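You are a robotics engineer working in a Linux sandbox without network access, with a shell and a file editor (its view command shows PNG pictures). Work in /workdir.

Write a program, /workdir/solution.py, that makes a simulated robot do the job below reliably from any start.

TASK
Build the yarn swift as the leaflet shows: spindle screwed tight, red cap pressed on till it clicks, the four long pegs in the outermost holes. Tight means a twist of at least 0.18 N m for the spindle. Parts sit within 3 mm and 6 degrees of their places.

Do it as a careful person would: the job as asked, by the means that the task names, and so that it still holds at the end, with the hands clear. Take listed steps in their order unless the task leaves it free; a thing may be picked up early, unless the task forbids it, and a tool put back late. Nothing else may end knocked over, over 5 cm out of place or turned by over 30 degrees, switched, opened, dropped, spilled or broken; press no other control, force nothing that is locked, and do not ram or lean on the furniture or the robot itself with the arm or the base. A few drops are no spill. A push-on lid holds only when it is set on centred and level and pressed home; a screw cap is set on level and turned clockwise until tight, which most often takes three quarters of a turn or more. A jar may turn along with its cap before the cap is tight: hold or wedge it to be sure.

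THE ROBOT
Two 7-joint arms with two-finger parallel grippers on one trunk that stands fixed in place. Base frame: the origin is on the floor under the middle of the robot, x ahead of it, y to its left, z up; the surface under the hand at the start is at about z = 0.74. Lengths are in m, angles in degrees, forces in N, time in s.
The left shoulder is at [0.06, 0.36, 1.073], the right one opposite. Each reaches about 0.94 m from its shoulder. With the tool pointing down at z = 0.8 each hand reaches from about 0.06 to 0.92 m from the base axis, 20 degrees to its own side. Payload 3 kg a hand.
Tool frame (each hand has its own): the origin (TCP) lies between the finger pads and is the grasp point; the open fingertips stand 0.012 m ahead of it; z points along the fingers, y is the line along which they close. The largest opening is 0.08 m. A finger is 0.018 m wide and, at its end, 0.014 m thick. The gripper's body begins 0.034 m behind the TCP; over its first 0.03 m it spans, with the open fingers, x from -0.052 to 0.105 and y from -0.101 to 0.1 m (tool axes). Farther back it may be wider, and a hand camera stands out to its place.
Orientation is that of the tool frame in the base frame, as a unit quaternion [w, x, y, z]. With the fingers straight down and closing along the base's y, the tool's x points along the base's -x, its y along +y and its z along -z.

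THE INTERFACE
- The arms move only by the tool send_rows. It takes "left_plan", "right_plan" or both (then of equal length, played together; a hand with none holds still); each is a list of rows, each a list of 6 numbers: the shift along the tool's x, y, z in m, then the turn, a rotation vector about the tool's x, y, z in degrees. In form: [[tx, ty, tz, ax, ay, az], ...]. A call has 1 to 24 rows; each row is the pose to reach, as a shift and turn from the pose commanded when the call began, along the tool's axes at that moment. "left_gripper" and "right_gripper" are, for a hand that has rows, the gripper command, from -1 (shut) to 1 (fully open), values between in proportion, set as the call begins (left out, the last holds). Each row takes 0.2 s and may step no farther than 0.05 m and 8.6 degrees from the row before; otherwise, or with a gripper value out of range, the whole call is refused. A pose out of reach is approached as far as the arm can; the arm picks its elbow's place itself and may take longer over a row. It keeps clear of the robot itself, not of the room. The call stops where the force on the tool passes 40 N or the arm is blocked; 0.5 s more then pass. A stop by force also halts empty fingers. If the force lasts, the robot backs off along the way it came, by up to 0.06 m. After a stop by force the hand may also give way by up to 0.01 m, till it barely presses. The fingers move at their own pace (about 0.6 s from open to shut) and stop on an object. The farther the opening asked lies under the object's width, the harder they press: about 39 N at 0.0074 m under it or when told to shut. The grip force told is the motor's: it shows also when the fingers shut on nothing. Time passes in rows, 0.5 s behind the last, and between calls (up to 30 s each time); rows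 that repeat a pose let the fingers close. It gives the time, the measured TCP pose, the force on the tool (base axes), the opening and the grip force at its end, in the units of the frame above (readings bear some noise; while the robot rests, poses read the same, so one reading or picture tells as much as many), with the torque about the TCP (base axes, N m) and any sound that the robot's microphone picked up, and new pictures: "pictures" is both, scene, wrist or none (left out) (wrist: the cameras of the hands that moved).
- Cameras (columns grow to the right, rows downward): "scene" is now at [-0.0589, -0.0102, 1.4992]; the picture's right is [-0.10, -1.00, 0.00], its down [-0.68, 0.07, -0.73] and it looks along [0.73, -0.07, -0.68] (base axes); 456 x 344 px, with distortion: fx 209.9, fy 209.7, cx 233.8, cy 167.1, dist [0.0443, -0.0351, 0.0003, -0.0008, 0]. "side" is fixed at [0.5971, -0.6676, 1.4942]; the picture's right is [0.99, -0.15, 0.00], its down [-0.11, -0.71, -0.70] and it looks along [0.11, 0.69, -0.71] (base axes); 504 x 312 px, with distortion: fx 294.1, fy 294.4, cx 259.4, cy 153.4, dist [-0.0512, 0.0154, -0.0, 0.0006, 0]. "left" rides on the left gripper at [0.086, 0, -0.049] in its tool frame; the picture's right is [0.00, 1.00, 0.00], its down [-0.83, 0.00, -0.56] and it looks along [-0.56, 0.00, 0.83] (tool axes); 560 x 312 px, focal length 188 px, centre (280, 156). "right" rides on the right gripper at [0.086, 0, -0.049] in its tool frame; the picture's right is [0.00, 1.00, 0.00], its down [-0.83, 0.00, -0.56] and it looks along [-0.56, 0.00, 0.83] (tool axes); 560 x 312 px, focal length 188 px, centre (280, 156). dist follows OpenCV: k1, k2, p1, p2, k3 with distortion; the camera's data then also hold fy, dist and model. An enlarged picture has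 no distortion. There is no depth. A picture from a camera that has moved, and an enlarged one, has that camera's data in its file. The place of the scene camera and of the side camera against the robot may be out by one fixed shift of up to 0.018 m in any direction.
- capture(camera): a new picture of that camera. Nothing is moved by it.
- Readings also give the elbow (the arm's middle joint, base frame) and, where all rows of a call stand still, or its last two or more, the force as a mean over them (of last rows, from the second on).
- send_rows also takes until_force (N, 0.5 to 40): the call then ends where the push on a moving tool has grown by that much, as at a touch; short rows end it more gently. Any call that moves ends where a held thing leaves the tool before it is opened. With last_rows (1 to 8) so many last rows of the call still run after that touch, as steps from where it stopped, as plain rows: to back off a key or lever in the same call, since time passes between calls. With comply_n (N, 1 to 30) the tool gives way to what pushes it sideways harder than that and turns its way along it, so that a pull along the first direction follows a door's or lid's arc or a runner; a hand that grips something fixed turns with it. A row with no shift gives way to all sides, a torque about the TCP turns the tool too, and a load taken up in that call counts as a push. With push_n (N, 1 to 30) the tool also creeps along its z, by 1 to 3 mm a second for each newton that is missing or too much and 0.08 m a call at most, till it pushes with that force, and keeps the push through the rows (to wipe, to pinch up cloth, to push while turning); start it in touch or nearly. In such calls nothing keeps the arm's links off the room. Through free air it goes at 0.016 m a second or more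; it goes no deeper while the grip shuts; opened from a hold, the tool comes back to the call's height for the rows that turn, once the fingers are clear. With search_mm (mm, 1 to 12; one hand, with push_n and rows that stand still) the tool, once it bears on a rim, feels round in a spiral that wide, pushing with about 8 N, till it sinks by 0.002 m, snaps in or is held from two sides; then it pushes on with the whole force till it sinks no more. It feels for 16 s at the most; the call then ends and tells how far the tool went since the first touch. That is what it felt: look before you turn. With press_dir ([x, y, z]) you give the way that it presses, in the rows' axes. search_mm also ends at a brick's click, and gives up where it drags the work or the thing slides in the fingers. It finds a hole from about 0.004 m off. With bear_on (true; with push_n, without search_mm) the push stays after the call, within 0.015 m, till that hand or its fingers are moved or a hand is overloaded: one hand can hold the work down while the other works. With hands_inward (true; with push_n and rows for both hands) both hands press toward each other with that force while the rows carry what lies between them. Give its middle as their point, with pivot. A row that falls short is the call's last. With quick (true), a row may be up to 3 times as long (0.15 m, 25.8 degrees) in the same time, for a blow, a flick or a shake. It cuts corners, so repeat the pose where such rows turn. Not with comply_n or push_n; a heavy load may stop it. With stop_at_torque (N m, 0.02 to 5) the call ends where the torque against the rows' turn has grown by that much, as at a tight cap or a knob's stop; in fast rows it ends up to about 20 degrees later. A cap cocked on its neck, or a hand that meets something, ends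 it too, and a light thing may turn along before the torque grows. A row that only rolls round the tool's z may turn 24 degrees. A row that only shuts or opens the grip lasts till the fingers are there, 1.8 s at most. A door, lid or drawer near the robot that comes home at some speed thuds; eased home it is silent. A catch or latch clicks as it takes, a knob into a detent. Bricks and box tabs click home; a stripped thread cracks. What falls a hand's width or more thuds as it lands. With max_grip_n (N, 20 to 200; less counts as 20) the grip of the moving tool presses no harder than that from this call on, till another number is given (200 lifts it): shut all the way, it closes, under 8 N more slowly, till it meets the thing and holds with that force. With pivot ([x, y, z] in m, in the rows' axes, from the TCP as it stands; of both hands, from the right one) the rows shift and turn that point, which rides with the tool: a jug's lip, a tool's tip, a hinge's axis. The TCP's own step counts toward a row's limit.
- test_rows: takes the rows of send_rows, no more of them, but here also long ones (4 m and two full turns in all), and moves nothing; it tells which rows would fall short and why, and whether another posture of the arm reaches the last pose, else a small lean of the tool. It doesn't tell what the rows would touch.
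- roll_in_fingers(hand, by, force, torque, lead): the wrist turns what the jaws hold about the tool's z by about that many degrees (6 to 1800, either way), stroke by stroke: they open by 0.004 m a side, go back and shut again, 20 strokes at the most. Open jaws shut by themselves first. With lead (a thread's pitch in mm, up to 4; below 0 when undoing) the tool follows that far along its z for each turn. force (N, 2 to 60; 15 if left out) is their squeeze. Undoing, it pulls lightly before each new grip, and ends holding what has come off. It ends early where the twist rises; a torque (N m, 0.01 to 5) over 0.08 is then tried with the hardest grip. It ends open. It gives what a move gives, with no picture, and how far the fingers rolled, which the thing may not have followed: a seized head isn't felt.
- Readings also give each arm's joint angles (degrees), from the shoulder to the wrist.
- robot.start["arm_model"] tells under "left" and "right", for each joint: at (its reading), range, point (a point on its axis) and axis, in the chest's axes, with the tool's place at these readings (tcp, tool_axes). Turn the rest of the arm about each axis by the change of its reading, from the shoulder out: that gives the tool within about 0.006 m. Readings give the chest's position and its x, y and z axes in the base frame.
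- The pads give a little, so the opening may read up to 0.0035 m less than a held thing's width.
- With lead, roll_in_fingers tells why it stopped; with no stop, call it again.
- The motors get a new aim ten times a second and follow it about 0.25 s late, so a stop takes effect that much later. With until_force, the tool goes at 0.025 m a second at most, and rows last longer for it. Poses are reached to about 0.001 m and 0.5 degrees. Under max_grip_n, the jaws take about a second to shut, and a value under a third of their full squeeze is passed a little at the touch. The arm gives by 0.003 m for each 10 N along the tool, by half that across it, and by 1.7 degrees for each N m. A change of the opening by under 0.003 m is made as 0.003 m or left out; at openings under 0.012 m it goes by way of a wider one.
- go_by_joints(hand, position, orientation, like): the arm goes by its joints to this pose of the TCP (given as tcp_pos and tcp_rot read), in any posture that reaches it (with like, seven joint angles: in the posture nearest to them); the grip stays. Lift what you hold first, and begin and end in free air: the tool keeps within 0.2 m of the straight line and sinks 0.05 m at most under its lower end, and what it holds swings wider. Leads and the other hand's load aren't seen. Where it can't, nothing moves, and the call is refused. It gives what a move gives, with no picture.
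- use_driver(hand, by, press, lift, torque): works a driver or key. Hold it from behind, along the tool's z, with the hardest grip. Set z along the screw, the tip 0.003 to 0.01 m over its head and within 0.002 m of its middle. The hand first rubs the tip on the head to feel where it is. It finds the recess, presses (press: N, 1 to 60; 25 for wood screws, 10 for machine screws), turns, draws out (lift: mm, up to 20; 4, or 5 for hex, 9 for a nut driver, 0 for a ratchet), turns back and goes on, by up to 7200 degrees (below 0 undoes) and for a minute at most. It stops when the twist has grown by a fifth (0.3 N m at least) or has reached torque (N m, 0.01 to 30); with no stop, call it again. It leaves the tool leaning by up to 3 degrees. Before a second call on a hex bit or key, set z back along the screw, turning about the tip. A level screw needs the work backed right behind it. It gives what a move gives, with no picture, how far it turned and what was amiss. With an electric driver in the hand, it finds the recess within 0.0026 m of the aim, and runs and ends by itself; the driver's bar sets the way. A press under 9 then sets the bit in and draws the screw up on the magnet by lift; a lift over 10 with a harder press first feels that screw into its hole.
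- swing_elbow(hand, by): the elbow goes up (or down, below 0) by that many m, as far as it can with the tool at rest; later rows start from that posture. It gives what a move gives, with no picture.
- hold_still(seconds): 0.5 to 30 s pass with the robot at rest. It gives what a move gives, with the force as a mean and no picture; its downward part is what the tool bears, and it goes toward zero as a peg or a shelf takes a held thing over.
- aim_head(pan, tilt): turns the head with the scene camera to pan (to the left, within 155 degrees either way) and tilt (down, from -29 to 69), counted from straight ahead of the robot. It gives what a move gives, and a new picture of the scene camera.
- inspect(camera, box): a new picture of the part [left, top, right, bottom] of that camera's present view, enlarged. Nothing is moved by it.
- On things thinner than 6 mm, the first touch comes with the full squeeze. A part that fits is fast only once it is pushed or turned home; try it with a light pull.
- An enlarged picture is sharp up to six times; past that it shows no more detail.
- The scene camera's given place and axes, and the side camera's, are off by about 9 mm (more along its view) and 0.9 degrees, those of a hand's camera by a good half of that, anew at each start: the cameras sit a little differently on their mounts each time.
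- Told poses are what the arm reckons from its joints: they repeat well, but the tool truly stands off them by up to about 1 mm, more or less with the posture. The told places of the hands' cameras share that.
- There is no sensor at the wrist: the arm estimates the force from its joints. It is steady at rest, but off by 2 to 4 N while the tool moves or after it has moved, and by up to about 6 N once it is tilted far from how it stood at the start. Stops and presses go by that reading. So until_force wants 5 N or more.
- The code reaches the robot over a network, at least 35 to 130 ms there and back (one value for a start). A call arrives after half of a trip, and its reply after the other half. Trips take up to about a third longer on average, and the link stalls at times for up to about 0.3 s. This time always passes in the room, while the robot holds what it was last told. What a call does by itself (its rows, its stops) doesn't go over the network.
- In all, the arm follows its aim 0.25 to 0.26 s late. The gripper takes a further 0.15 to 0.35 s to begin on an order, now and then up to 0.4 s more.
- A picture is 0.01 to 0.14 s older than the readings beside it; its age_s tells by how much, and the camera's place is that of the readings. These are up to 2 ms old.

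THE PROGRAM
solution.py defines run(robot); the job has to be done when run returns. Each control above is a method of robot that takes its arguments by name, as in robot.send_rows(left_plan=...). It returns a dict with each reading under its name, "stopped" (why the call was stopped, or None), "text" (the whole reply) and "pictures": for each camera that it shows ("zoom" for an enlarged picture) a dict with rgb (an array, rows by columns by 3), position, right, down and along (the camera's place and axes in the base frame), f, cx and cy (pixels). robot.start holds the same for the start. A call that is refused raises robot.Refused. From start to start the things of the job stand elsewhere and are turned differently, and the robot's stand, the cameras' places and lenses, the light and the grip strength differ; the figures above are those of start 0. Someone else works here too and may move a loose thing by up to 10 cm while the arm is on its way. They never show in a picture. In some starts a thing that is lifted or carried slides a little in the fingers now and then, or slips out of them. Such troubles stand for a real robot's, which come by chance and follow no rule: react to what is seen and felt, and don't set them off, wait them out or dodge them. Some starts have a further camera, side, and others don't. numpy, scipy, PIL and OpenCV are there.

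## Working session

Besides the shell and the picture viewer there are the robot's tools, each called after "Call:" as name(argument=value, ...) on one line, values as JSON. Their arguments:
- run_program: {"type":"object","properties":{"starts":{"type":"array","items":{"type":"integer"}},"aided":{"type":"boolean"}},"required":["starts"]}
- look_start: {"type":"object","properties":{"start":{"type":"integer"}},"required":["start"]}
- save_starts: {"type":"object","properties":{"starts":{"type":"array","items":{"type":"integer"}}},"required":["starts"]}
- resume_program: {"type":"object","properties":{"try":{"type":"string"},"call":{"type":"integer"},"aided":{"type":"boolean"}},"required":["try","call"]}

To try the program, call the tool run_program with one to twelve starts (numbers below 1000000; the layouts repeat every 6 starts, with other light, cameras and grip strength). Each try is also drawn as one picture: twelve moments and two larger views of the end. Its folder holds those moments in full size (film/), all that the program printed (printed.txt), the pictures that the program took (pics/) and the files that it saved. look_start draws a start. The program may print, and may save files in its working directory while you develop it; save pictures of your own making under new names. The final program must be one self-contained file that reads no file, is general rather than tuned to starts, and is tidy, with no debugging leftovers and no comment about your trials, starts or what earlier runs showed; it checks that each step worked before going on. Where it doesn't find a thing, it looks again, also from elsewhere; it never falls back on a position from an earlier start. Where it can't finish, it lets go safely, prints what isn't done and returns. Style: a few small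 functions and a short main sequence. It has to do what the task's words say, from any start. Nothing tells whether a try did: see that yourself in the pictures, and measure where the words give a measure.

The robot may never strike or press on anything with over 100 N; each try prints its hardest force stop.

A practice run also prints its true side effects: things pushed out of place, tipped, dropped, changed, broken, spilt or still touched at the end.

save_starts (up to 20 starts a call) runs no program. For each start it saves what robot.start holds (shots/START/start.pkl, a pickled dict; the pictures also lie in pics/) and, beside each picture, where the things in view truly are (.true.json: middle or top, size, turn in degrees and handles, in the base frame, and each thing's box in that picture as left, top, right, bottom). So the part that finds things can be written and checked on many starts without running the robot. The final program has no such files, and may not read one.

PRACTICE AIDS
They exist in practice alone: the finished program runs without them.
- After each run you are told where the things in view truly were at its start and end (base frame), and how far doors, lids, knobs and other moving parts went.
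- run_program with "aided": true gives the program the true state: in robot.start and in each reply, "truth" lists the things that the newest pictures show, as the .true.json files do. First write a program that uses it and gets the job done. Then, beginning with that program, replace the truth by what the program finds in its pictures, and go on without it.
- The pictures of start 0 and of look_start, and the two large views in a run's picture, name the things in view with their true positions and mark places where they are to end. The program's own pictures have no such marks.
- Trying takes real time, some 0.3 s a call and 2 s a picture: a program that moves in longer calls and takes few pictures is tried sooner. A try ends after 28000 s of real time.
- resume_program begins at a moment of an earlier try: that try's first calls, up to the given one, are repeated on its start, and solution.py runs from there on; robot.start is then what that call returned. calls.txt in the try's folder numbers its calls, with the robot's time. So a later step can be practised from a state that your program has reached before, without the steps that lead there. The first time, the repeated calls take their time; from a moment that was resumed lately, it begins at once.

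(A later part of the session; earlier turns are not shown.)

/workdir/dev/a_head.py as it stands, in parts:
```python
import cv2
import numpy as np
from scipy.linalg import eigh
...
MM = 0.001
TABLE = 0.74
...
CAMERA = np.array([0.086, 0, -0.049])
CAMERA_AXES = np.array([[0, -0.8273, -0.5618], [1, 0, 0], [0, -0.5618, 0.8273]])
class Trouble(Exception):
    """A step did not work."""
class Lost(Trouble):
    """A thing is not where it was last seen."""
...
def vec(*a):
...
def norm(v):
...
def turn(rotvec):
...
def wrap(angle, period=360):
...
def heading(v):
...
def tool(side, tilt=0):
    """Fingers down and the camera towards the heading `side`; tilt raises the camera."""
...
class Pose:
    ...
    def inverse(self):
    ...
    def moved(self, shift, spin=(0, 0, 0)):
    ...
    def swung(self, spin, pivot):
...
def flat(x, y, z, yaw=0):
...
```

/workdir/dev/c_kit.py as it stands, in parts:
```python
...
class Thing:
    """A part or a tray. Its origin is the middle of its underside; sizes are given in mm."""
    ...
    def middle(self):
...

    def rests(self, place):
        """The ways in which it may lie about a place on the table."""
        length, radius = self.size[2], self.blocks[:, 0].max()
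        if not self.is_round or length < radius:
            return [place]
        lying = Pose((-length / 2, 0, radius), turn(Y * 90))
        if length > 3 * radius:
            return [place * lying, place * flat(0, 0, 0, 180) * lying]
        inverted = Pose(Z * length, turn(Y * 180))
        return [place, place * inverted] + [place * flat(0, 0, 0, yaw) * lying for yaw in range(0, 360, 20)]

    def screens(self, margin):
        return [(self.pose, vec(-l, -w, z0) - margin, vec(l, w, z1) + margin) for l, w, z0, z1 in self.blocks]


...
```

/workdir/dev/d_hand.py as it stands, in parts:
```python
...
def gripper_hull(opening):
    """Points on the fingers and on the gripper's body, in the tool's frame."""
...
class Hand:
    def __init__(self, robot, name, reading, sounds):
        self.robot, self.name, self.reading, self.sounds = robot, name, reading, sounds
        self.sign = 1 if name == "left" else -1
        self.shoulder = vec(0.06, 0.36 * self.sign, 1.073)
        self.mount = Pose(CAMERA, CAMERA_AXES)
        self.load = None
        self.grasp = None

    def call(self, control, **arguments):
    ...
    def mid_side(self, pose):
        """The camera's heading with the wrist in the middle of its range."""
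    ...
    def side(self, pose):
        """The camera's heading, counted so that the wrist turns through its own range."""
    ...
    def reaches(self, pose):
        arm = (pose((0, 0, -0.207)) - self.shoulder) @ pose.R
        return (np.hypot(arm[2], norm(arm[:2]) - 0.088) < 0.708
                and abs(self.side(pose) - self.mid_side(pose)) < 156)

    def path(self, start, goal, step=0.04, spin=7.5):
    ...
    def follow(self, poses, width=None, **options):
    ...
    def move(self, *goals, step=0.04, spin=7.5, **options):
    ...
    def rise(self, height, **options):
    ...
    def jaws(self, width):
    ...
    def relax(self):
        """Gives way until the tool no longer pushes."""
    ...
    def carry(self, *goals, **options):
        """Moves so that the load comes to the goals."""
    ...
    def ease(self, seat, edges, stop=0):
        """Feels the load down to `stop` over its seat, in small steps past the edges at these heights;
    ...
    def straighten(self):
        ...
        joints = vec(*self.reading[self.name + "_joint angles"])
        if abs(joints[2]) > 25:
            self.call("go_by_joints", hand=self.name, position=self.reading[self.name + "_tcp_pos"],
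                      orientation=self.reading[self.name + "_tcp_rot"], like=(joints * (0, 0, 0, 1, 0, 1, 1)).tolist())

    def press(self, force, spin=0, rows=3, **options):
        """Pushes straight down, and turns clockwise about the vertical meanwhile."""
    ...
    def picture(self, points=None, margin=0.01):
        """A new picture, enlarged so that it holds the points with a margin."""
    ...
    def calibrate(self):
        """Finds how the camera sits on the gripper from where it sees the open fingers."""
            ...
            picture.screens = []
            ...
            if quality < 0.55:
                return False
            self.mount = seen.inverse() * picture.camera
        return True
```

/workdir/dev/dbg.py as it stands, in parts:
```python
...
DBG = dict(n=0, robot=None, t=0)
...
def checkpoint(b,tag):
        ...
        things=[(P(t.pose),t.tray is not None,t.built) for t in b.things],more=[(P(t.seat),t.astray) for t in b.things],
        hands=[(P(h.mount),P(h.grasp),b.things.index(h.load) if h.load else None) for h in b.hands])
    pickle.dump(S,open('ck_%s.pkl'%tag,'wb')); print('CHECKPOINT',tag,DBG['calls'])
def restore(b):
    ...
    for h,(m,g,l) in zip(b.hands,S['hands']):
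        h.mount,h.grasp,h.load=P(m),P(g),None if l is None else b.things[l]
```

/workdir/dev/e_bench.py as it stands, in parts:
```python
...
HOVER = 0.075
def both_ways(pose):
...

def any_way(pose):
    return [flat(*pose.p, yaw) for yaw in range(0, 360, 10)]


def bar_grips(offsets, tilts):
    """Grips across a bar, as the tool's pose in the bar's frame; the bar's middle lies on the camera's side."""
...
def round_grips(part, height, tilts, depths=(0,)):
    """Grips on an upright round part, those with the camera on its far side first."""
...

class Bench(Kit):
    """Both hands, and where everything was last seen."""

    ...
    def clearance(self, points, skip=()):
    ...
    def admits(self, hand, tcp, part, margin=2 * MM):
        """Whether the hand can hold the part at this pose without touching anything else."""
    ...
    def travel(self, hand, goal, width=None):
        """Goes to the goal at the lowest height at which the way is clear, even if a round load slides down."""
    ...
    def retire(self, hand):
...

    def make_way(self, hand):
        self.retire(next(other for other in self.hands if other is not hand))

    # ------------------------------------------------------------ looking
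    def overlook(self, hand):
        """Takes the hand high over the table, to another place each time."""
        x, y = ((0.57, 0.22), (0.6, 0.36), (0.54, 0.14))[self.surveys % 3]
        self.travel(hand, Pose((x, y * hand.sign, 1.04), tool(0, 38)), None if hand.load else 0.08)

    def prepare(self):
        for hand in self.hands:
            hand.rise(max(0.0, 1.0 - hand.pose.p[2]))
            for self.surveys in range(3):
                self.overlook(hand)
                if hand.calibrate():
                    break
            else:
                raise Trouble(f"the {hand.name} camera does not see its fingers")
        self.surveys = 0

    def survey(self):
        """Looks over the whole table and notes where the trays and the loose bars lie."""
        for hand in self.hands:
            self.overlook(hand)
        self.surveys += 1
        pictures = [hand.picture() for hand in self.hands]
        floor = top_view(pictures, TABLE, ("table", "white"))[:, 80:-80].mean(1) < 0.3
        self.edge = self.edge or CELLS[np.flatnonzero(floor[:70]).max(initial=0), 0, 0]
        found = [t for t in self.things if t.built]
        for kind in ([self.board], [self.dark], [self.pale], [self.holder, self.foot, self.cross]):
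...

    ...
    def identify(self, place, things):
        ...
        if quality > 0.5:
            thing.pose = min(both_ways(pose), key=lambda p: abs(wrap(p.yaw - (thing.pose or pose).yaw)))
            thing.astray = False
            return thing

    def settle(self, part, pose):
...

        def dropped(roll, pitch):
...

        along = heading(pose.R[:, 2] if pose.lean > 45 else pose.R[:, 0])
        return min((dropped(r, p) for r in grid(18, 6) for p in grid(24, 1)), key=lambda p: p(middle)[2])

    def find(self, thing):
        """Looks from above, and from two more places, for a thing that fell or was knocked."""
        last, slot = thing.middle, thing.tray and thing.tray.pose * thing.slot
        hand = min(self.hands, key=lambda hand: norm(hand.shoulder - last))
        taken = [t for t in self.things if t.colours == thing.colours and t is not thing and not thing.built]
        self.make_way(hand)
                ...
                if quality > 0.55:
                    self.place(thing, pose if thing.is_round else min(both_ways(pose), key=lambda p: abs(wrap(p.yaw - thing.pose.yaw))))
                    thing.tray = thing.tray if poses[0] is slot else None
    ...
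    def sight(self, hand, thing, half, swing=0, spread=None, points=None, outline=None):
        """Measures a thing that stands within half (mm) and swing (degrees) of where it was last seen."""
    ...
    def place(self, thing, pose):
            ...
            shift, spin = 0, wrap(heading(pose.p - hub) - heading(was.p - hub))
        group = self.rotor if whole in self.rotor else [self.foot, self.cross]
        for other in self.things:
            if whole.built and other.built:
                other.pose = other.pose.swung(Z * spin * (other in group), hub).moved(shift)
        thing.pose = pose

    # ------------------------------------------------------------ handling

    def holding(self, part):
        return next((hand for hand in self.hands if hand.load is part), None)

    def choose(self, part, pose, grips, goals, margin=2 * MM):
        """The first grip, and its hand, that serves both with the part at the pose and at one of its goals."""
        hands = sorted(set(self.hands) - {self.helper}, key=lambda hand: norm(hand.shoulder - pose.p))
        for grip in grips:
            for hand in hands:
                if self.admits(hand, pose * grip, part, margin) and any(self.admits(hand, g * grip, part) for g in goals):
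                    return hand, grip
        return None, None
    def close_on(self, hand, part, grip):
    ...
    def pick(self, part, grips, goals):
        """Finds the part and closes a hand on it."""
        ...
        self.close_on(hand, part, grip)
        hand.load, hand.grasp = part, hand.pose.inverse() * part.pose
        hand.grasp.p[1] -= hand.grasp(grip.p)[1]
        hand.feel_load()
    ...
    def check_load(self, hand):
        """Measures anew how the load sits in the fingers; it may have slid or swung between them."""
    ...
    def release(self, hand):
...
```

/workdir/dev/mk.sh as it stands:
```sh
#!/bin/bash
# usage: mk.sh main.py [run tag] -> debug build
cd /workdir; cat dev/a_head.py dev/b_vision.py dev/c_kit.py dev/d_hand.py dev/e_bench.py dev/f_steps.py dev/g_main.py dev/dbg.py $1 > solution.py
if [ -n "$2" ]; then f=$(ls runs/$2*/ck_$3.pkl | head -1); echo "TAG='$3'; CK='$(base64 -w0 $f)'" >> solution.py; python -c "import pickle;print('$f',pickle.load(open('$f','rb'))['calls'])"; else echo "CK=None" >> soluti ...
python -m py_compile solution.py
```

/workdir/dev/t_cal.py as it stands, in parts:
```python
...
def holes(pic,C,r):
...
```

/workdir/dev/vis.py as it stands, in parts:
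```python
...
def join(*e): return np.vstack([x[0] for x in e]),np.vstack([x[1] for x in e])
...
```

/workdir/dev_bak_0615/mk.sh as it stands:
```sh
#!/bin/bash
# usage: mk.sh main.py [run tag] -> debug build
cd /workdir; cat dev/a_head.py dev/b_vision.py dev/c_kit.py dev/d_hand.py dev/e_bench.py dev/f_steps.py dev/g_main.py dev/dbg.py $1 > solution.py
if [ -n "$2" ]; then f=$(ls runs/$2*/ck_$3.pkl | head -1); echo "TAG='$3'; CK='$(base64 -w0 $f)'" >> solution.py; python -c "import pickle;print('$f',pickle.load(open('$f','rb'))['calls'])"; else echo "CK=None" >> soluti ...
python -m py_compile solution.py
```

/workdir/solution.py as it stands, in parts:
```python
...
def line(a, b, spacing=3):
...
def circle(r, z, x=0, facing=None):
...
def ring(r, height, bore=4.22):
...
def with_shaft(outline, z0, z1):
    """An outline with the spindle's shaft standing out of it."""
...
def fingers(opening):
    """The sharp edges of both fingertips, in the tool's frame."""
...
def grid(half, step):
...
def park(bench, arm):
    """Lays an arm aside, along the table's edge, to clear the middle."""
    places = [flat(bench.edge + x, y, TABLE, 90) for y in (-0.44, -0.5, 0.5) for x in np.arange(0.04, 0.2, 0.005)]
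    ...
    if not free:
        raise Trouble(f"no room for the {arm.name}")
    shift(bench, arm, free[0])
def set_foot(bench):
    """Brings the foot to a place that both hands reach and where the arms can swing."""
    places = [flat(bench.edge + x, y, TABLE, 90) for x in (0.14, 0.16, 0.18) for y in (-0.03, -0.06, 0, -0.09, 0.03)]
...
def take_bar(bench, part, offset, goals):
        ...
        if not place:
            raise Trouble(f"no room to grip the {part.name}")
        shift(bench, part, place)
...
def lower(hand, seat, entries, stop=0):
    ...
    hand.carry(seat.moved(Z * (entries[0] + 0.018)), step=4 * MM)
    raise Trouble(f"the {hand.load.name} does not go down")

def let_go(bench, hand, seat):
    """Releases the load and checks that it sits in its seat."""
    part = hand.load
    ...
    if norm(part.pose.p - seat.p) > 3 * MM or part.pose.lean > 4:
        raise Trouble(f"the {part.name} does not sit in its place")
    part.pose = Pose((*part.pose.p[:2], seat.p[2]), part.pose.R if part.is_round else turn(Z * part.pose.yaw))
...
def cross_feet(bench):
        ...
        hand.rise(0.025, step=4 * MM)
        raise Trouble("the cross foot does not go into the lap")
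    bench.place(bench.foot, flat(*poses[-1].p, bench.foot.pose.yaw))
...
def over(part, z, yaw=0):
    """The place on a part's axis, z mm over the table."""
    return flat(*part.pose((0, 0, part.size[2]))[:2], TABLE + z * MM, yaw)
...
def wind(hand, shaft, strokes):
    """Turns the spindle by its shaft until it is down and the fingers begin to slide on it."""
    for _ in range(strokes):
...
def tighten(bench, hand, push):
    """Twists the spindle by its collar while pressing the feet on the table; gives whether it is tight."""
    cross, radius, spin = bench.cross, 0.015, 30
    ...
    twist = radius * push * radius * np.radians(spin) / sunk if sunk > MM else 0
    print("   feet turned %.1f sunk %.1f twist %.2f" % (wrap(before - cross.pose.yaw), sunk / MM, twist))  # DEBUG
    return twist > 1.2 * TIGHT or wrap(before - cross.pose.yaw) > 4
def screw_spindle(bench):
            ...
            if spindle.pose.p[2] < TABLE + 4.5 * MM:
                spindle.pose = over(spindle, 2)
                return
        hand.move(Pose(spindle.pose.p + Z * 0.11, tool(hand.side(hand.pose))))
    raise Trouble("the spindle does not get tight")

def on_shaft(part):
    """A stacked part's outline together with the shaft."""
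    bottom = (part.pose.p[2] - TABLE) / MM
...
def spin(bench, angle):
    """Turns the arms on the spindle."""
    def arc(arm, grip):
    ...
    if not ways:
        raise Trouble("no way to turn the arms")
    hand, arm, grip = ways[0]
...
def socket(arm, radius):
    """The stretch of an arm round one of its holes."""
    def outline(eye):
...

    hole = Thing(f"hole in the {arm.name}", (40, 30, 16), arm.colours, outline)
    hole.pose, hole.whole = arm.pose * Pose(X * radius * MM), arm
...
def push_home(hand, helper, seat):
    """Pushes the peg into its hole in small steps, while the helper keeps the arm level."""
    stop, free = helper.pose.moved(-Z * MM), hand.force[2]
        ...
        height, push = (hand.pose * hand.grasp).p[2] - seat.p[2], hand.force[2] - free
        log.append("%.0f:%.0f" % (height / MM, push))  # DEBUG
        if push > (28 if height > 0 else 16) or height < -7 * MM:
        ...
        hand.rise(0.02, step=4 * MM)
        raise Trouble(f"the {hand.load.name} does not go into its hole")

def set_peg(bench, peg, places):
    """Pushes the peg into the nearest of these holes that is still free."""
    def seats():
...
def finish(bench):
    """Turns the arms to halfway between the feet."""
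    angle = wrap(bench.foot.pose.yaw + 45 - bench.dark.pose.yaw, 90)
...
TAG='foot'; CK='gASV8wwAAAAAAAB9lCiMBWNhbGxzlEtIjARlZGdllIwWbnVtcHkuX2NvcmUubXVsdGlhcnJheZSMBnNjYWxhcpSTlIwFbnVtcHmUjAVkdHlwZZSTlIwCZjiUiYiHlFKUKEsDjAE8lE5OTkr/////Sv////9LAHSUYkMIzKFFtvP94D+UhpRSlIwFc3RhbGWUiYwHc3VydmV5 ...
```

```bash
cd /workdir && cp -r dev dev_bak_0920 && python - <<'E'
import re
def sub(f,a,b):
    s=open(f).read(); assert s.count(a)==1,(f,a,s.count(a)); open(f,'w').write(s.replace(a,b))
f='dev/a_head.py'
sub(f,"import cv2\n","from contextlib import suppress\n\nimport cv2\n")
f='dev/c_kit.py'
s=open(f).read(); i=s.index("    def rests(self, place):"); j=s.index("    def screens(self, margin):")
s=s[:i]+'''    def laid(self, point, yaw, lean=0):
        """Its pose when it rests on the table with its middle over the point."""
        R = turn(Z * yaw) @ turn(Y * lean)
        return Pose(point - vec(*R[:2, 2] * self.size[2] / 2, (self.hull @ R[2]).min()), R)

    def rests(self, place):
        """The ways in which it may lie at a place on the table."""
        if not self.is_round or self.size[2] < self.size[0] / 2:
            return [place]
        if self.size[2] > 2 * self.size[0]:
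            return [self.laid(place.p, place.yaw + yaw, 90) for yaw in (0, 180)]
        return [place, self.laid(place.p, 0, 180)] + [self.laid(place.p, yaw, 90) for yaw in range(0, 360, 20)]

'''+s[j:]
open(f,'w').write(s)
f='dev/d_hand.py'
sub(f,"""        return (np.hypot(arm[2], norm(arm[:2]) - 0.088) < 0.708
""","""        return (np.hypot(arm[2], norm(arm[:2]) - 0.088) < 0.708 and norm(arm[:2]) > 0.29
""")
sub(f,"""        self.load = None
        self.grasp = None
""","""        self.load = self.grasp = self.origin = None
""")
sub(f,"""            self.call("go_by_joints", hand=self.name, position=self.reading[self.name + "_tcp_pos"],
                      orientation=self.reading[self.name + "_tcp_rot"], like=(joints * (0, 0, 0, 1, 0, 1, 1)).tolist())
""","""            with suppress(self.robot.Refused):
                self.call("go_by_joints", hand=self.name, position=self.reading[self.name + "_tcp_pos"],
                          orientation=self.reading[self.name + "_tcp_rot"], like=list(joints * (0, 0, 0, 1, 0, 1, 1)))
""")
f='dev/e_bench.py'
sub(f,'''def any_way(pose):''','''def nearer_way(pose, like):
    return min(both_ways(pose), key=lambda way: abs(wrap(way.yaw - like.yaw)))


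def any_way(pose):''')
sub(f,'''class Bench(Kit):''','''def fallen_grips(part, shares, tilts, sides=(180,)):
    """Grips at these shares of the length of a round part that fell over; at side 180 the camera faces its foot."""
    axes = [turn(-Y * 90 * round(part.pose.lean / 90)) @ tool(side, tilt) for tilt in tilts for side in sides]
    return [Pose(Z * share * part.size[2] - R[:, 2] * depth * MM, R)
            for R in axes for share in shares for depth in (2, 5, 7.5, 9.5)]


def loose_grips(part):
    """Any grip by which a part can be moved about on the table."""
    if not part.is_round:
        return bar_grips((35, 60, -35, 80, -60, 95, -80, 108, -100), (0, 10, 20, 30, -10, 40))
    if part.pose.lean > 45:
        return fallen_grips(part, (0.6, 0.75, 0.9), (0, 20, 40), (180, 0))
    return round_grips(part, part.size[2] / 2 / MM, (0,), (0, 11))


class Bench(Kit):''')
sub(f,"""            thing.pose = min(both_ways(pose), key=lambda p: abs(wrap(p.yaw - (thing.pose or pose).yaw)))
            thing.astray = False
""","""            thing.pose, thing.astray = nearer_way(pose, thing.pose or pose), False
""")
sub(f,"self.place(thing, pose if thing.is_round else min(both_ways(pose), key=lambda p: abs(wrap(p.yaw - thing.pose.yaw))))","self.place(thing, pose if thing.is_round else nearer_way(pose, thing.pose))")
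sub(f,"""        return min((dropped(r, p) for r in grid(18, 6) for p in grid(24, 1)), key=lambda p: p(middle)[2])
""","""        rolls = [0] if pose.lean > 45 else grid(18, 6)
        return min((dropped(roll, pitch) for roll in rolls for pitch in grid(24, 1)), key=lambda p: p(middle)[2])
""")
sub(f,"""        hand = min(self.hands, key=lambda hand: norm(hand.shoulder - last))
""","""        hand = self.nearest(last)
""")
sub(f,"""    def make_way(self, hand):
        self.retire(next(other for other in self.hands if other is not hand))
""","""    def nearest(self, point):
        return min(self.hands, key=lambda hand: norm(hand.shoulder - point))

    def other(self, hand):
        return next(other for other in self.hands if other is not hand)

    def make_way(self, hand):
        self.retire(self.other(hand))

    def points_near(self, point):
        \"\"\"Points on the table, the nearest first.\"\"\"
        points = [vec(self.edge + x, y, TABLE) for x in np.arange(0.05, 0.3, 0.04) for y in grid(0.56, 0.04)]
        return sorted(points, key=lambda p: norm(p - point))
""")
sub(f,"""        group = self.rotor if whole in self.rotor else [self.foot, self.cross]
        for other in self.things:
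            if whole.built and other.built:
                other.pose = other.pose.swung(Z * spin * (other in group), hub).moved(shift)
        thing.pose = pose
""","""        group = self.rotor if whole in self.rotor else [self.foot, self.cross]
        for other in self.things if whole.built else ():
            angle = Z * spin * (other in group)
            other.seat = other.seat and other.seat.swung(angle, hub).moved(shift)
            other.pose = other.pose.swung(angle, hub).moved(shift) if other.built else other.pose
        thing.pose = pose

    def seated(self, part):
        \"\"\"Whether the part was last seen in its seat; if so it counts as built from now on.\"\"\"
        seen, seat = part.pose, part.seat
        if seat and not self.holding(part) and not part.built:
            if norm(seen.p - seat.p) < 9 * MM and seen.p[2] - seat.p[2] < 3 * MM and seen.lean < 5:
                part.pose, part.tray, part.built = seat, None, True
                self.place(part, flat(*seen.p[:2], seat.p[2], seen.yaw))
        return part.built
""")
sub(f,"""        hand.load, hand.grasp = part, hand.pose.inverse() * part.pose
""","""        hand.load, hand.grasp, hand.origin = part, hand.pose.inverse() * part.pose, part.pose
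""")
s=open(f).read()
s+='''
    def put_back(self, hand):
        """Returns the load to where it was taken."""
        hand.load.astray = True
        self.travel(hand, hand.origin.moved(Z * 0.04) * hand.grasp.inverse())
        with suppress(Trouble):
            self.check_load(hand)
        if hand.load:
            hand.ease(hand.origin, (0.018, 0.012))
            self.release(hand)
'''
open(f,'w').write(s)
E
cat > dev/f_steps.py <<'E'


# ---------------------------------------------------------------- moving parts about

def shift(bench, part, goal):
    """Moves a part to another place on the table."""
    hand = bench.pick(part, loose_grips(part), [goal])
    hand.rise(5 * MM)
    bench.travel(hand, goal.moved(Z * 5 * MM) * hand.grasp.inverse())
    bench.check_load(hand)
    hand.carry(goal, step=2 * MM, until_force=8)
    bench.release(hand)
    part.pose = goal
    bench.sight(hand, part, 10)


def spin(bench, angle):
    """Turns the arms on the spindle."""
    def arc(arm, grip):
        return [arm.pose.moved(0, Z * a) * grip for a in np.linspace(0, angle, 2 + int(abs(angle) / 4))]

    ways = [(hand, arm, grip) for grip in bar_grips((100,), (0, 15, -15)) for arm in (bench.dark, bench.pale)
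            for hand in reversed(bench.hands) if not hand.load and bench.admits(hand, arm.pose * grip, arm)
            and all(hand.reaches(pose.moved(pose.p / 50)) for pose in arc(arm, grip))]
    if not ways:
        raise Trouble("no way to turn the arms")
    hand, arm, grip = ways[0]
    bench.make_way(hand)
    bench.travel(hand, (arm.pose * grip).moved(Z * HOVER), 0.042)
    bench.sight(hand, arm, 4, 8)
    bench.close_on(hand, arm, grip)
    hand.follow(arc(arm, arm.pose.inverse() * hand.pose), until_force=12)
    bench.place(arm, flat(*arm.pose.p, (hand.pose * grip.inverse()).yaw))
    hand.jaws(0.042)
    hand.rise(HOVER, step=0.02)
    bench.sight(hand, arm, 4, 5)


def take(bench, part, grips, goals):
    """Grips a part; one that lies awkwardly is first drawn to a free place."""
    def serves(place):
        return (bench.clearance(place(part.hull), [part]) > 0.03 and bench.choose(part, place, grips, goals, 0.015)[0]
                and bench.choose(part, part.pose, loose_grips(part), [place])[0])

    if not bench.holding(part) and not bench.choose(part, part.pose, grips, goals)[0]:
        if bench.pale.built and not bench.choose(part, part.pose, loose_grips(part), ())[0]:
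            spin(bench, 45)
        if not bench.choose(part, part.pose, loose_grips(part), ())[0]:
            raise Lost(part, "lies where no hand can grip it")
        yaw, lean = heading(part.pose.R[:, 1]) - 90, 90 * round(part.pose.lean / 90)
        spins = (0, 45, -45, 90, -90, 135, -135, 180) if lean else (0,)
        places = (part.laid(point, yaw + a, lean) for point in bench.points_near(part.middle) for a in spins)
        place = next(filter(serves, places), None)
        if not place:
            raise Trouble(f"no room to grip the {part.name}")
        shift(bench, part, place)
    return bench.pick(part, grips, goals)


def stand_up(bench, part):
    """Brings a round part that fell over upright: the cap on the table, a slim part between the fingers."""
    def way(point, yaw):
        """The tool's poses with the part's foot on the table: tilted back as far as it goes, and upright."""
        start = part.laid(point, yaw, lean)
        return start * hand.grasp.inverse(), Pose(start.p + Z * height, tool(yaw + 180))

    slim = part is not bench.cap
    hand = take(bench, part, fallen_grips(part, (0.75 if slim else 0.5,), (40,)), ())
    hand.rise(0.03, step=0.005)
    bench.check_load(hand)
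    hull, height = hand.grasp.inverse()(gripper_hull(hand.opening)), hand.grasp.inverse()(Z * 8 * MM)[2]
    lean = next(a for a in range(0, 180, 3) if part.laid(Z * 0, 0, a)(hull)[:, 2].min() > 2 * MM)
    for point in bench.points_near(part.middle):
        start, end = way(point, heading(point - hand.shoulder) + 135 * hand.sign + 180)
        if all(bench.admits(hand, pose.moved(Z * 2 * MM), part, 0.02) for pose in (start, end)):
            break
    else:
        raise Trouble(f"no room to stand the {part.name} up")
    bench.travel(hand, start.moved(Z * 8 * MM))
    hand.move(start, step=2 * MM, until_force=8)
    if not slim:
        bench.release(hand)
        return bench.find(part)
    hand.press(12)
    hand.follow(hand.path(hand.pose, end, 2 * MM, 3), push_n=12, press_dir=(-hand.pose.R[2]).tolist())
    hand.relax()
    hand.grasp = hand.pose.inverse() * flat(*hand.pose.p[:2], TABLE, part.pose.yaw)
    hand.rise(0.03, step=0.005)
    bench.check_load(hand)


def right(bench, part):
    """Sees to it that a round part is upright, wherever it is."""
    for _ in range(3):
        if part.pose.lean > 45:
            stand_up(bench, part)
    if part.pose.lean > 45:
        raise Trouble(f"the {part.name} lies on its side")


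# ---------------------------------------------------------------- joining parts

SHAFT = 81.5


def over(part, z, yaw=0):
    """The place on a part's axis, z mm over the table."""
    return flat(*part.pose((0, 0, part.size[2]))[:2], TABLE + z * MM, yaw)


def on_shaft(part):
    """A stacked part's outline together with the shaft."""
    bottom = (part.pose.p[2] - TABLE) / MM
    return part.outline if part.name == "spindle" else with_shaft(part.outline, part.size[2] / MM + 1, SHAFT - bottom)


def aim(bench, hand, target, seats, entry, reach, **look):
    """Sees the load and its target from one place, beside the way in, then brings the load over its seat."""
    def effort(seat):
        tcp = seat.moved(Z * entry) * hand.grasp.inverse()
        cramped = sum(not bench.admits(hand, tcp, part, margin) for margin in (0, 0.012))
        return abs(hand.side(tcp) - hand.side(hand.pose)) + 1000 * cramped

    part = hand.load
    hand.rise(max(0.025, seats()[0].p[2] + entry + 0.01 - part.pose.p[2]), step=0.005)
    bench.make_way(hand)
    for height in (0.03, 0.01):
        tcp = min(seats(), key=effort) * hand.grasp.inverse()
        aside = turn(Z * hand.side(tcp)) @ (-0.027 * X if part.is_round else 0.06 * Y)
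        goal = tcp.moved(Z * (entry + height) + aside)
        if height > 0.02:
            bench.travel(hand, goal)
        else:
            hand.move(goal, step=0.01)
        bench.check_load(hand)
    centre = seats()[0].p
    points = np.vstack([centre + Z * entry, flat(*centre[:2], target.pose.p[2])(circle(reach, 0)[:, :3] * MM)])
    bench.sight(hand, target, 6 if target.is_round else 12, points=points, **look)
    part.seat = min(seats(), key=effort)
    if effort(part.seat) > 2000:
        raise Trouble(f"the {part.name} sits badly in the fingers")
    hand.carry(part.seat.moved(Z * (entry + 0.005)), step=0.02)


def lower(hand, edges, stop=0):
    """Brings the load down past the edges at these heights, to `stop` over its seat."""
    if not hand.ease(hand.load.seat, edges, stop):
        hand.carry(hand.load.seat.moved(Z * (edges[0] + 0.018)), step=4 * MM)
        raise Trouble(f"the {hand.load.name} does not go down")


def let_go(bench, hand):
    """Releases the load and checks that it sits in its seat."""
    part = hand.load
    bench.release(hand)
    part.pose = part.seat
    lean = part.play if part.is_round else 2
    bench.sight(hand, part, 6, spread=(5, 5, 3, lean, lean, 3))
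    if not bench.seated(part):
        raise Trouble(f"the {part.name} does not sit in its place")


# ---------------------------------------------------------------- the feet and the spindle

TIGHT = 0.18
# The cross foot's way into the lap, as shifts (mm) and tilts about its middle (degrees): each notch
# takes hold of the other foot with one wall first and draws it into line.
LAP = [(42, 3, 30, 0, 10), (42, 3, 20, 0, 10), (42, -2, 20, 0, 10), (42, -9, 16.5, 0, 0), (42, -9, 13, 4, 0),
       (2.5, -9, 10, 4, 0), (-2, -9, 9.8, 4, 0), (-9, -9, 8, 0, 0), (-9, -9, 0, 0, 0)]


def park(bench, arm):
    """Lays an arm aside, along the table's edge, to clear the middle."""
    places = [flat(bench.edge + x, y, TABLE, 90) for y in (-0.44, -0.5, 0.5) for x in np.arange(0.04, 0.2, 0.005)]
    free = [p for p in places if bench.clearance(p(arm.hull), [arm]) > 0.034]
    if not free:
        raise Trouble(f"no room for the {arm.name}")
    if bench.holding(arm) or norm(free[0].p - arm.pose.p) > 0.02:
        shift(bench, arm, nearer_way(free[0], arm.pose))


def set_foot(bench):
    """Brings the foot to a place that both hands reach and where the arms can swing."""
    def room(place):
        feet = np.vstack([place(bench.foot.hull), (place * flat(0, 0, 0, 90))(bench.cross.hull)])
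        arms = place(circle(230, 55)[:, :3] * MM)
        return min(bench.clearance(feet, [bench.foot]), bench.clearance(arms) + 0.01, 0.025)

    places = [flat(bench.edge + x, y, TABLE, 90) for x in (0.14, 0.16, 0.18) for y in (-0.03, -0.06, 0, -0.09, 0.03)]
    shift(bench, bench.foot, nearer_way(max(places, key=room), bench.foot.pose))
    bench.foot.built = True


def cross_feet(bench, cross):
    def seats():
        return both_ways(flat(*bench.foot.pose.p[:2], TABLE, bench.foot.pose.yaw + 90))

    hand = take(bench, cross, bar_grips((35,), (0, 10, -10, 20)), seats())
    aim(bench, hand, bench.foot, seats, 0.02, 80)
    way = max(both_ways(cross.seat), key=lambda way: (way.inverse() * cross.seat * hand.grasp.inverse()).p[0])
    poses = [way * Pose(vec(x, y, z) * MM, turn((roll, pitch, 0))) * way.inverse() * cross.seat
             for x, y, z, pitch, roll in LAP]
    hand.carry(poses[0])
    hand.carry(*poses[1:], step=2 * MM, spin=1.5, until_force=10)
    if cross.pose.p[2] > TABLE + 3 * MM:
        hand.rise(0.025, step=4 * MM)
        raise Trouble("the cross foot does not go into the lap")
    bench.place(bench.foot, flat(*poses[-1].p, bench.foot.pose.yaw))
    let_go(bench, hand)


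def set_spindle(bench, spindle):
    def seats():
        return any_way(over(bench.cross, 10))

    right(bench, spindle)
    hand = bench.pick(spindle, round_grips(spindle, 56, (0,)), seats())
    aim(bench, hand, bench.cross, seats, 0.01, 25)
    lower(hand, (0.01,))
    hand.load, spindle.pose, spindle.tray, spindle.built = None, over(spindle, 2), None, True


def wind(hand, shaft):
    """Turns the spindle by its shaft until it is down and the fingers begin to slide on it."""
    for _ in range(12):
        hand.jaws(0.02)
        hand.move(Pose(shaft, tool(hand.mid_side(hand.pose) + 140)), step=0.01, spin=8.4)
        hand.jaws(0)
        hand.press(15)
        height = hand.pose.p[2]
        hand.press(15, 270, 48)
        sunk = height - hand.pose.p[2]
        print("   stroke", "%.1f" % (sunk / MM), hand.pose.p)  # DEBUG
        hand.relax()
        if sunk > 3.5 * MM:
            break
    hand.jaws(0.05)


def tighten(bench, hand, push):
    """Twists the spindle by its collar while pressing the feet on the table; gives whether it is tight."""
    cross, radius, spin = bench.cross, 0.015, 30
    grip = Pose((*cross.pose.p[:2], TABLE + 0.042), tool(heading(cross.pose.p - hand.shoulder) + 10 * hand.sign, 40))
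    hand.move(hand.pose.moved(Z * 0.04), grip.moved(Z * 0.06))
    bench.sight(hand, cross, 5, 12)
    before = cross.pose.yaw
    hand.move(grip.moved((cross.pose.p - grip.p) * (1, 1, 0)), step=0.005, until_force=10)
    hand.jaws(0)
    hand.press(push)
    height = hand.pose.p[2]
    hand.press(push, spin, 12)
    sunk = height - hand.pose.p[2]
    hand.relax()
    hand.jaws(0.05)
    hand.rise(0.06)
    bench.sight(hand, cross, 5, spin + 2)
    # Pads that slide round the collar slide down it too, in the ratio of the twisting force to the push.
    twist = radius * push * radius * np.radians(spin) / sunk if sunk > MM else 0
    print("   feet turned %.1f sunk %.1f twist %.2f" % (wrap(before - cross.pose.yaw), sunk / MM, twist))  # DEBUG
    return twist > 1.2 * TIGHT or wrap(before - cross.pose.yaw) > 4


def screw_spindle(bench):
    spindle = bench.spindle
    hand = min(bench.hands, key=lambda hand: norm(hand.pose.p - spindle.pose.p))
    for push in (10, 8, 10, 6):
        if norm(hand.pose.p - spindle.middle) > 0.05:
            bench.make_way(hand)
            bench.travel(hand, Pose(spindle.pose.p + Z * 0.115, tool(hand.mid_side(spindle.pose) + 140)), 0.05)
            bench.sight(hand, bench.cross, 8)
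        wind(hand, vec(*spindle.pose.p[:2], TABLE + 0.062))
        if tighten(bench, hand, push):
            bench.sight(hand, spindle, 3, spread=(1, 1, 6, 0.5, 0.5, 3))
            height, spindle.pose = spindle.pose.p[2] - TABLE, over(spindle, 2)
            if height < 4.5 * MM:
                return
    raise Trouble("the spindle does not get tight")


# ---------------------------------------------------------------- the stack on the spindle

def stack_ring(bench, ring, below, z):
    def seats():
        return any_way(over(below, z))

    def free(gap):
        return bench.admits(hand, ring.seat.moved(Z * gap) * hand.grasp.inverse(), ring, 0)

    entry = (SHAFT - z) * MM
    grips = round_grips(ring, ring.size[2] / 2 / MM, (25, 10, 0), (7, 9, 11))
    hand = take(bench, ring, grips, [seat.moved(Z * entry) for seat in seats()])
    aim(bench, hand, below, seats, entry, 22, outline=on_shaft(below))
    lower(hand, (entry,), next(filter(free, np.arange(0.5, 12) * MM), 0.008))
    let_go(bench, hand)


def stack_arm(bench, arm, below, along, angle):
    def seats():
        return both_ways(over(below, 51, along.pose.yaw + angle))

    entry = (SHAFT - 51) * MM
    hand = take(bench, arm, bar_grips((30,), (0, 10, -10, 20)), [seat.moved(Z * entry) for seat in seats()])
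    aim(bench, hand, below, seats, entry, 22 if below.is_round else 70, outline=on_shaft(below))
    lower(hand, (entry,) if below.is_round else (entry - 0.008, 0.008))
    let_go(bench, hand)


def clicked(bench):
    """Whether the cap has been heard to snap on, and not to pop off since."""
    heard = " ".join(bench.sounds)
    return heard.rfind("snap") > heard.rfind("pop")


def press_cap(bench):
    def seats():
        return any_way(over(bench.pale, 73))

    cap, entry = bench.cap, (SHAFT - 73) * MM
    if not clicked(bench):
        cap.built = False
        right(bench, cap)
        hand = take(bench, cap, round_grips(cap, 15, (0,)), [seat.moved(Z * entry) for seat in seats()])
        aim(bench, hand, bench.pale, seats, entry, 70, outline=on_shaft(bench.pale))
        hand.ease(cap.seat, (entry,), entry - 3 * MM)
        for force in (12, 20, 28):
            if not clicked(bench):
                hand.press(force, rows=6)
        if not clicked(bench):
            raise Trouble("the red cap does not click")
        bench.release(hand)
    cap.pose, cap.tray, cap.built = cap.seat, None, True


# ---------------------------------------------------------------- the pegs

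def socket(arm, radius):
    """The stretch of an arm round one of its holes."""
    def outline(eye):
        edges = arm.outline(eye + X * radius) - vec(radius, 0, 0, 0, 0, 0)
        return edges[np.abs(edges[:, 0]) < 50]

    hole = Thing(f"hole in the {arm.name}", (40, 30, 16), arm.colours, outline)
    hole.pose, hole.whole = arm.pose * Pose(X * radius * MM), arm
    return hole


def peg_in(bench, hole):
    return next((p for p in bench.rotor if p.is_round and p.built and norm(p.pose.p - hole.pose.p) < 0.03), None)


def brace(bench, hand, hole):
    """Sets the hand's shut fingers just over this end of an arm, or over its peg, so that it cannot rise."""
    def pose():
        poses = (Pose(part.pose(Z * part.size[2]) + Z * 0.0135, tool(hole.pose.yaw + side)) for side in (0, 180))
        return min(poses, key=lambda pose: abs(hand.side(pose) - hand.mid_side(pose)))

    part = peg_in(bench, hole) or hole
    bench.travel(hand, pose().moved(Z * 0.05), 0.05)
    bench.sight(hand, part, 8, 2, (9, 9, 1, 2, 2, 3))
    hand.jaws(0)
    hand.move(pose().moved(Z * 0.008))
    hand.move(pose(), step=0.002)
    bench.helper = hand


def push_home(hand, helper):
    """Pushes the peg into its hole in small steps, while the helper keeps the arm level."""
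    seat, stop, free = hand.load.seat, helper.pose.moved(-Z * MM), hand.force[2]
    log = []  # DEBUG
    for _ in range(30):
        height, push = hand.load.pose.p[2] - seat.p[2], hand.force[2] - free
        log.append("%.0f:%.0f" % (height / MM, push))  # DEBUG
        if push > (28 if height > 0 else 16) or height < -7 * MM:
            break
        hand.carry(seat.moved(Z * (height - 2.5 * MM)))
        helper.move(stop)
    print("   push", *log)  # DEBUG
    for _ in range(8):
        if hand.force[2] - free > 5:
            hand.rise(1.5 * MM)
            helper.rise(1.5 * MM)
    if height > MM:
        hand.rise(0.02, step=4 * MM)
    helper.rise(0.03, step=4 * MM)
    if height > MM:
        raise Trouble(f"the {hand.load.name} does not go into its hole")


def set_peg(bench, peg, places):
    """Pushes the peg into the nearest of these holes that is still free."""
    def seats():
        return [seat for seat in any_way(flat(*hole.pose(Z * 2 * MM)))
                if abs((seat * hand.grasp.inverse()).R[:, 1] @ hole.pose.R[:, 0]) < 0.1]

    def bearing(place):
        return wrap(heading(socket(*place).pose.p - bench.dark.pose.p) - 90 * hand.sign)

    right(bench, peg)
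    hand = bench.holding(peg) or bench.nearest(peg.pose.p)
    begun = peg.seat and not hand.load and norm(peg.pose.p - peg.seat.p) < 0.014
    arm, radius = min((p for p in places if not peg_in(bench, socket(*p))), key=lambda p: abs(bearing(p)))
    if abs(bearing((arm, radius))) > 22 and not begun:
        spin(bench, -bearing((arm, radius)))
    brace(bench, bench.other(hand), socket(arm, -np.sign(radius) * 210))
    hole = socket(arm, radius)
    bench.pick(peg, round_grips(peg, peg.size[2] / MM - 16, (0, 15, 30)), any_way(hole.pose.moved(Z * 0.03)))
    if begun:
        peg.seat = flat(*peg.pose.p[:2], peg.seat.p[2], peg.pose.yaw)
    else:
        aim(bench, hand, hole, seats, 0.014, 30, spread=(9, 9, 3, 1, 1, 3))
    bench.helper = None
    push_home(hand, bench.other(hand))
    let_go(bench, hand)


def set_arms(bench):
    """Turns the arms to halfway between the feet."""
    for _ in range(3):
        angle = wrap(bench.foot.pose.yaw + 45 - bench.dark.pose.yaw, 180)
        if abs(angle) < 3:
            return
        spin(bench, angle)
E
cat > dev/g_main.py <<'E'


# ---------------------------------------------------------------- the job

def plan(b):
    """The steps in the leaflet's order: name, function, arguments."""
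    outer = [(arm, radius) for arm in (b.dark, b.pale) for radius in (210, -210)]
    return [("clear the pale arm away", park, b.pale), ("clear the dark arm away", park, b.dark),
            ("swift foot", set_foot), ("cross foot", cross_feet, b.cross),
            ("spindle set in", set_spindle, b.spindle), ("spindle tight", screw_spindle),
            ("spacer ring", stack_ring, b.spacer, b.spindle, 36),
            ("bearing washer", stack_ring, b.bearing, b.spacer, 46),
            ("dark arm", stack_arm, b.dark, b.bearing, b.foot, 45),
            ("pale arm", stack_arm, b.pale, b.dark, b.dark, 90),
            ("top washer", stack_ring, b.washer, b.pale, 67), ("red cap", press_cap),
            *[(peg.name, set_peg, peg, outer) for peg in b.pegs],
            ("yarn end peg", set_peg, b.blue, [(b.pale, 75), (b.pale, -75)]),
            ("red cap still on", press_cap), ("arms between the feet", set_arms)]


def recover(bench, regrip):
    """Looks over the table, then closely at the swift and at all that went astray."""
    bench.helper = None
    for hand in bench.hands:
        if hand.load and regrip:
            bench.put_back(hand)
    bench.survey()
    swift = [thing for thing in (bench.dark, bench.cross, bench.foot) if thing.built][:1]
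    for thing in swift + [thing for thing in bench.things if thing.astray and thing not in swift]:
        bench.find(thing)
        thing.astray = False


def attempt(bench, name, step, *arguments, tries=6):
    """Does a step; after a mishap it looks how things stand and starts the step anew. Gives whether it worked."""
    for number in range(tries):
        try:
            if number or not bench.surveys:
                recover(bench, regrip=number % 2 == 0)
            if not (arguments and bench.seated(arguments[0])):
                step(bench, *arguments)
            return True
        except (Trouble, bench.hands[0].robot.Refused) as trouble:
            print(f"{name}: {trouble}")
            checkpoint(bench, "%s%d" % ("trouble", DBG['calls']))  # DEBUG
    return False


def run(robot):
    bench = Bench(robot)
    steps = plan(bench)
    if bench.prepare():
        while steps and attempt(bench, *steps[0]):
            steps.pop(0)
    bench.helper = None
    for hand in bench.hands:
        for action in (bench.put_back, bench.retire)[not hand.load:]:
            with suppress(Trouble, robot.Refused):
                action(hand)
    print("Not done: " + ", ".join(step[0] for step in steps) if steps else "The swift is built.")
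E
python - <<'E'
def sub(f,a,b):
    s=open(f).read(); assert s.count(a)==1,(f,a,s.count(a)); open(f,'w').write(s.replace(a,b))
f='/workdir/dev/e_bench.py'
sub(f,'''        """The first grip, and its hand, that serves both with the part at the pose and at one of its goals."""''','''        """The first grip, and its hand, that serves with the part at the pose and at one of its goals, if any."""''')
sub(f,'''                if self.admits(hand, pose * grip, part, margin) and any(self.admits(hand, g * grip, part) for g in goals):
''','''                ends = (self.admits(hand, goal * grip, part) for goal in goals)
                if self.admits(hand, pose * grip, part, margin) and (not goals or any(ends)):
''')
sub(f,'''    def prepare(self):
        for hand in self.hands:
            hand.rise(max(0.0, 1.0 - hand.pose.p[2]))
            for self.surveys in range(3):
                self.overlook(hand)
                if hand.calibrate():
                    break
            else:
                raise Trouble(f"the {hand.name} camera does not see its fingers")
        self.surveys = 0

    def survey(self):
        """Looks over the whole table and notes where the trays and the loose bars lie."""
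        for hand in self.hands:
            self.overlook(hand)
        self.surveys += 1
''','''    def survey(self):
        """Looks over the whole table and notes where the trays and the loose bars lie."""
        for hand in self.hands:
            self.overlook(hand)
        self.surveys += 1
        for hand in self.hands:
            if not hand.calibrated:
                hand.calibrate()
''')
sub(f,'''        x, y = ((0.57, 0.22), (0.6, 0.36), (0.54, 0.14))[self.surveys % 3]
''','''        x, y = ((0.57, 0.22), (0.6, 0.36), (0.54, 0.14))[self.surveys % 3]
        if not self.surveys:
            hand.rise(max(0.0, 1.0 - hand.pose.p[2]))
''')
f='/workdir/dev/d_hand.py'
sub(f,'''                return False
            self.mount = seen.inverse() * picture.camera
        return True
''','''                raise Trouble(f"the {self.name} camera does not see its fingers")
            self.mount = seen.inverse() * picture.camera
        self.calibrated = True
''')
sub(f,"        self.mount = Pose(CAMERA, CAMERA_AXES)\n","        self.mount, self.calibrated = Pose(CAMERA, CAMERA_AXES), False\n")
f='/workdir/dev/g_main.py'
sub(f,'''    if bench.prepare():
        while steps and attempt(bench, *steps[0]):
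            steps.pop(0)
''','''    while steps and attempt(bench, *steps[0]):
        steps.pop(0)
''')
f='/workdir/dev/dbg.py'
sub(f,"hands=[(P(h.mount),P(h.grasp),b.things.index(h.load) if h.load else None) for h in b.hands])","origins=[P(h.origin) for h in b.hands],\n        hands=[(P(h.mount),P(h.grasp),b.things.index(h.load) if h.load else None) for h in b.hands])")
sub(f,"        h.mount,h.grasp,h.load=P(m),P(g),None if l is None else b.things[l]","        h.mount,h.grasp,h.load=P(m),P(g),None if l is None else b.things[l]; h.calibrated=True\n    for h,o in zip(b.hands,S.get('origins',[])): h.origin=P(o)")
E
cat > dev/m3.py <<'E'
TAGS='p1 p2 foot cross spindle tight spacer bearing dark pale washer cap peg0 peg1 peg2 peg3 blue cap2 finish'.split()
def run(robot):
    DBG['keep']=1
    b=Bench(robot); steps=list(zip(TAGS,plan(b)))
    if CK:
        restore(b); steps=steps[TAGS.index(TAG)+1:] if TAG in TAGS else steps
    for tag,step in steps:
        if not attempt(b,*step,tries=4):
            print('FAILED',tag); break
        checkpoint(b,tag)
    else:
        for hand in b.hands: b.retire(hand)
        print('ALL DONE')
    print(' '*1300+'.')
E
dev/mk.sh dev/m3.py && python -m pyflakes solution.py 2>/dev/null | head
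```

```text
(no output)
```

```bash
cd /workdir && cat > dev/ed.py <<'E'
def sub(f,a,b,n=1):
    f='/workdir/dev/'+{'a':'a_head','b':'b_vision','c':'c_kit','d':'d_hand','e':'e_bench','f':'f_steps','g':'g_main'}.get(f,f)+'.py'
    s=open(f).read(); assert s.count(a)==n,(f,a,s.count(a)); open(f,'w').write(s.replace(a,b))
E
python - <<'E'
exec(open('/workdir/dev/ed.py').read())
sub('f','def right(bench, part):','def set_upright(bench, part):')
sub('f','    right(bench, ','    set_upright(bench, ',3)
sub('f','Pose(start.p + Z * height, tool(yaw + 180))','Pose(start.p + Z * (height + 8 * MM), tool(yaw + 180))')
sub('f','''        tcp = seat.moved(Z * entry) * hand.grasp.inverse()
        cramped = sum(not bench.admits(hand, tcp, part, margin) for margin in (0, 0.012))
        return abs(hand.side(tcp) - hand.side(hand.pose)) + 1000 * cramped
''','''        tcp = seat.moved(Z * entry) * hand.grasp.inverse()
        cramped = sum(not bench.admits(hand, tcp, part, margin) for margin in (0, 0.012))
        return abs(hand.side(tcp) - hand.side(hand.pose)) + 400 * cramped
''')
sub('f','''        goal = tcp.moved(Z * (entry + height) + aside)
        if height > 0.02:
            bench.travel(hand, goal)
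        else:
            hand.move(goal, step=0.01)
''','''        bench.travel(hand, tcp.moved(Z * (entry + height) + aside))
''')
sub('f','''    part.seat = min(seats(), key=effort)
    if effort(part.seat) > 2000:
''','''    part.seat = min(seats(), key=lambda seat: abs(wrap(seat.yaw - part.pose.yaw)))
    if effort(part.seat) > 800:
''')
sub('f','''    hand.load, spindle.pose, spindle.tray, spindle.built = None, over(spindle, 2), None, True
''','''    hand.load, spindle.tray, spindle.built = None, None, True
''')
sub('f','''    for push in (10, 8, 10, 6):
        if norm(hand.pose.p - spindle.middle) > 0.05:
''','''    spindle.pose = over(spindle, 2)
    for push in (10, 8, 10, 6):
        if hand.opening > 0.02:
''')
sub('f','''    part = peg_in(bench, hole) or hole
''','''    part = peg_in(bench, hole) or hole
    bench.make_way(hand)
''')
sub('g','''        for action in (bench.put_back, bench.retire)[not hand.load:]:
            with suppress(Trouble, robot.Refused):
                action(hand)
''','''        with suppress(Trouble, robot.Refused):
            bench.put_back(hand)
        with suppress(Trouble, robot.Refused):
            bench.retire(hand)
''')
sub('g','''    for hand in bench.hands:
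        if hand.load and regrip:
            bench.put_back(hand)
''','''    for hand in bench.hands if regrip else ():
        bench.put_back(hand)
''')
sub('e','''        """Returns the load to where it was taken."""
        hand.load.astray = True
        self.travel(hand, hand.origin.moved(Z * 0.04) * hand.grasp.inverse())
        with suppress(Trouble):
            self.check_load(hand)
''','''        """Returns the load, if there is one, to where it was taken."""
        if hand.load:
            hand.load.astray = True
            self.make_way(hand)
            self.travel(hand, hand.origin.moved(Z * 0.04) * hand.grasp.inverse())
            with suppress(Trouble):
                self.check_load(hand)
''')
E
dev/mk.sh dev/m3.py
```

```text
(no output)
```

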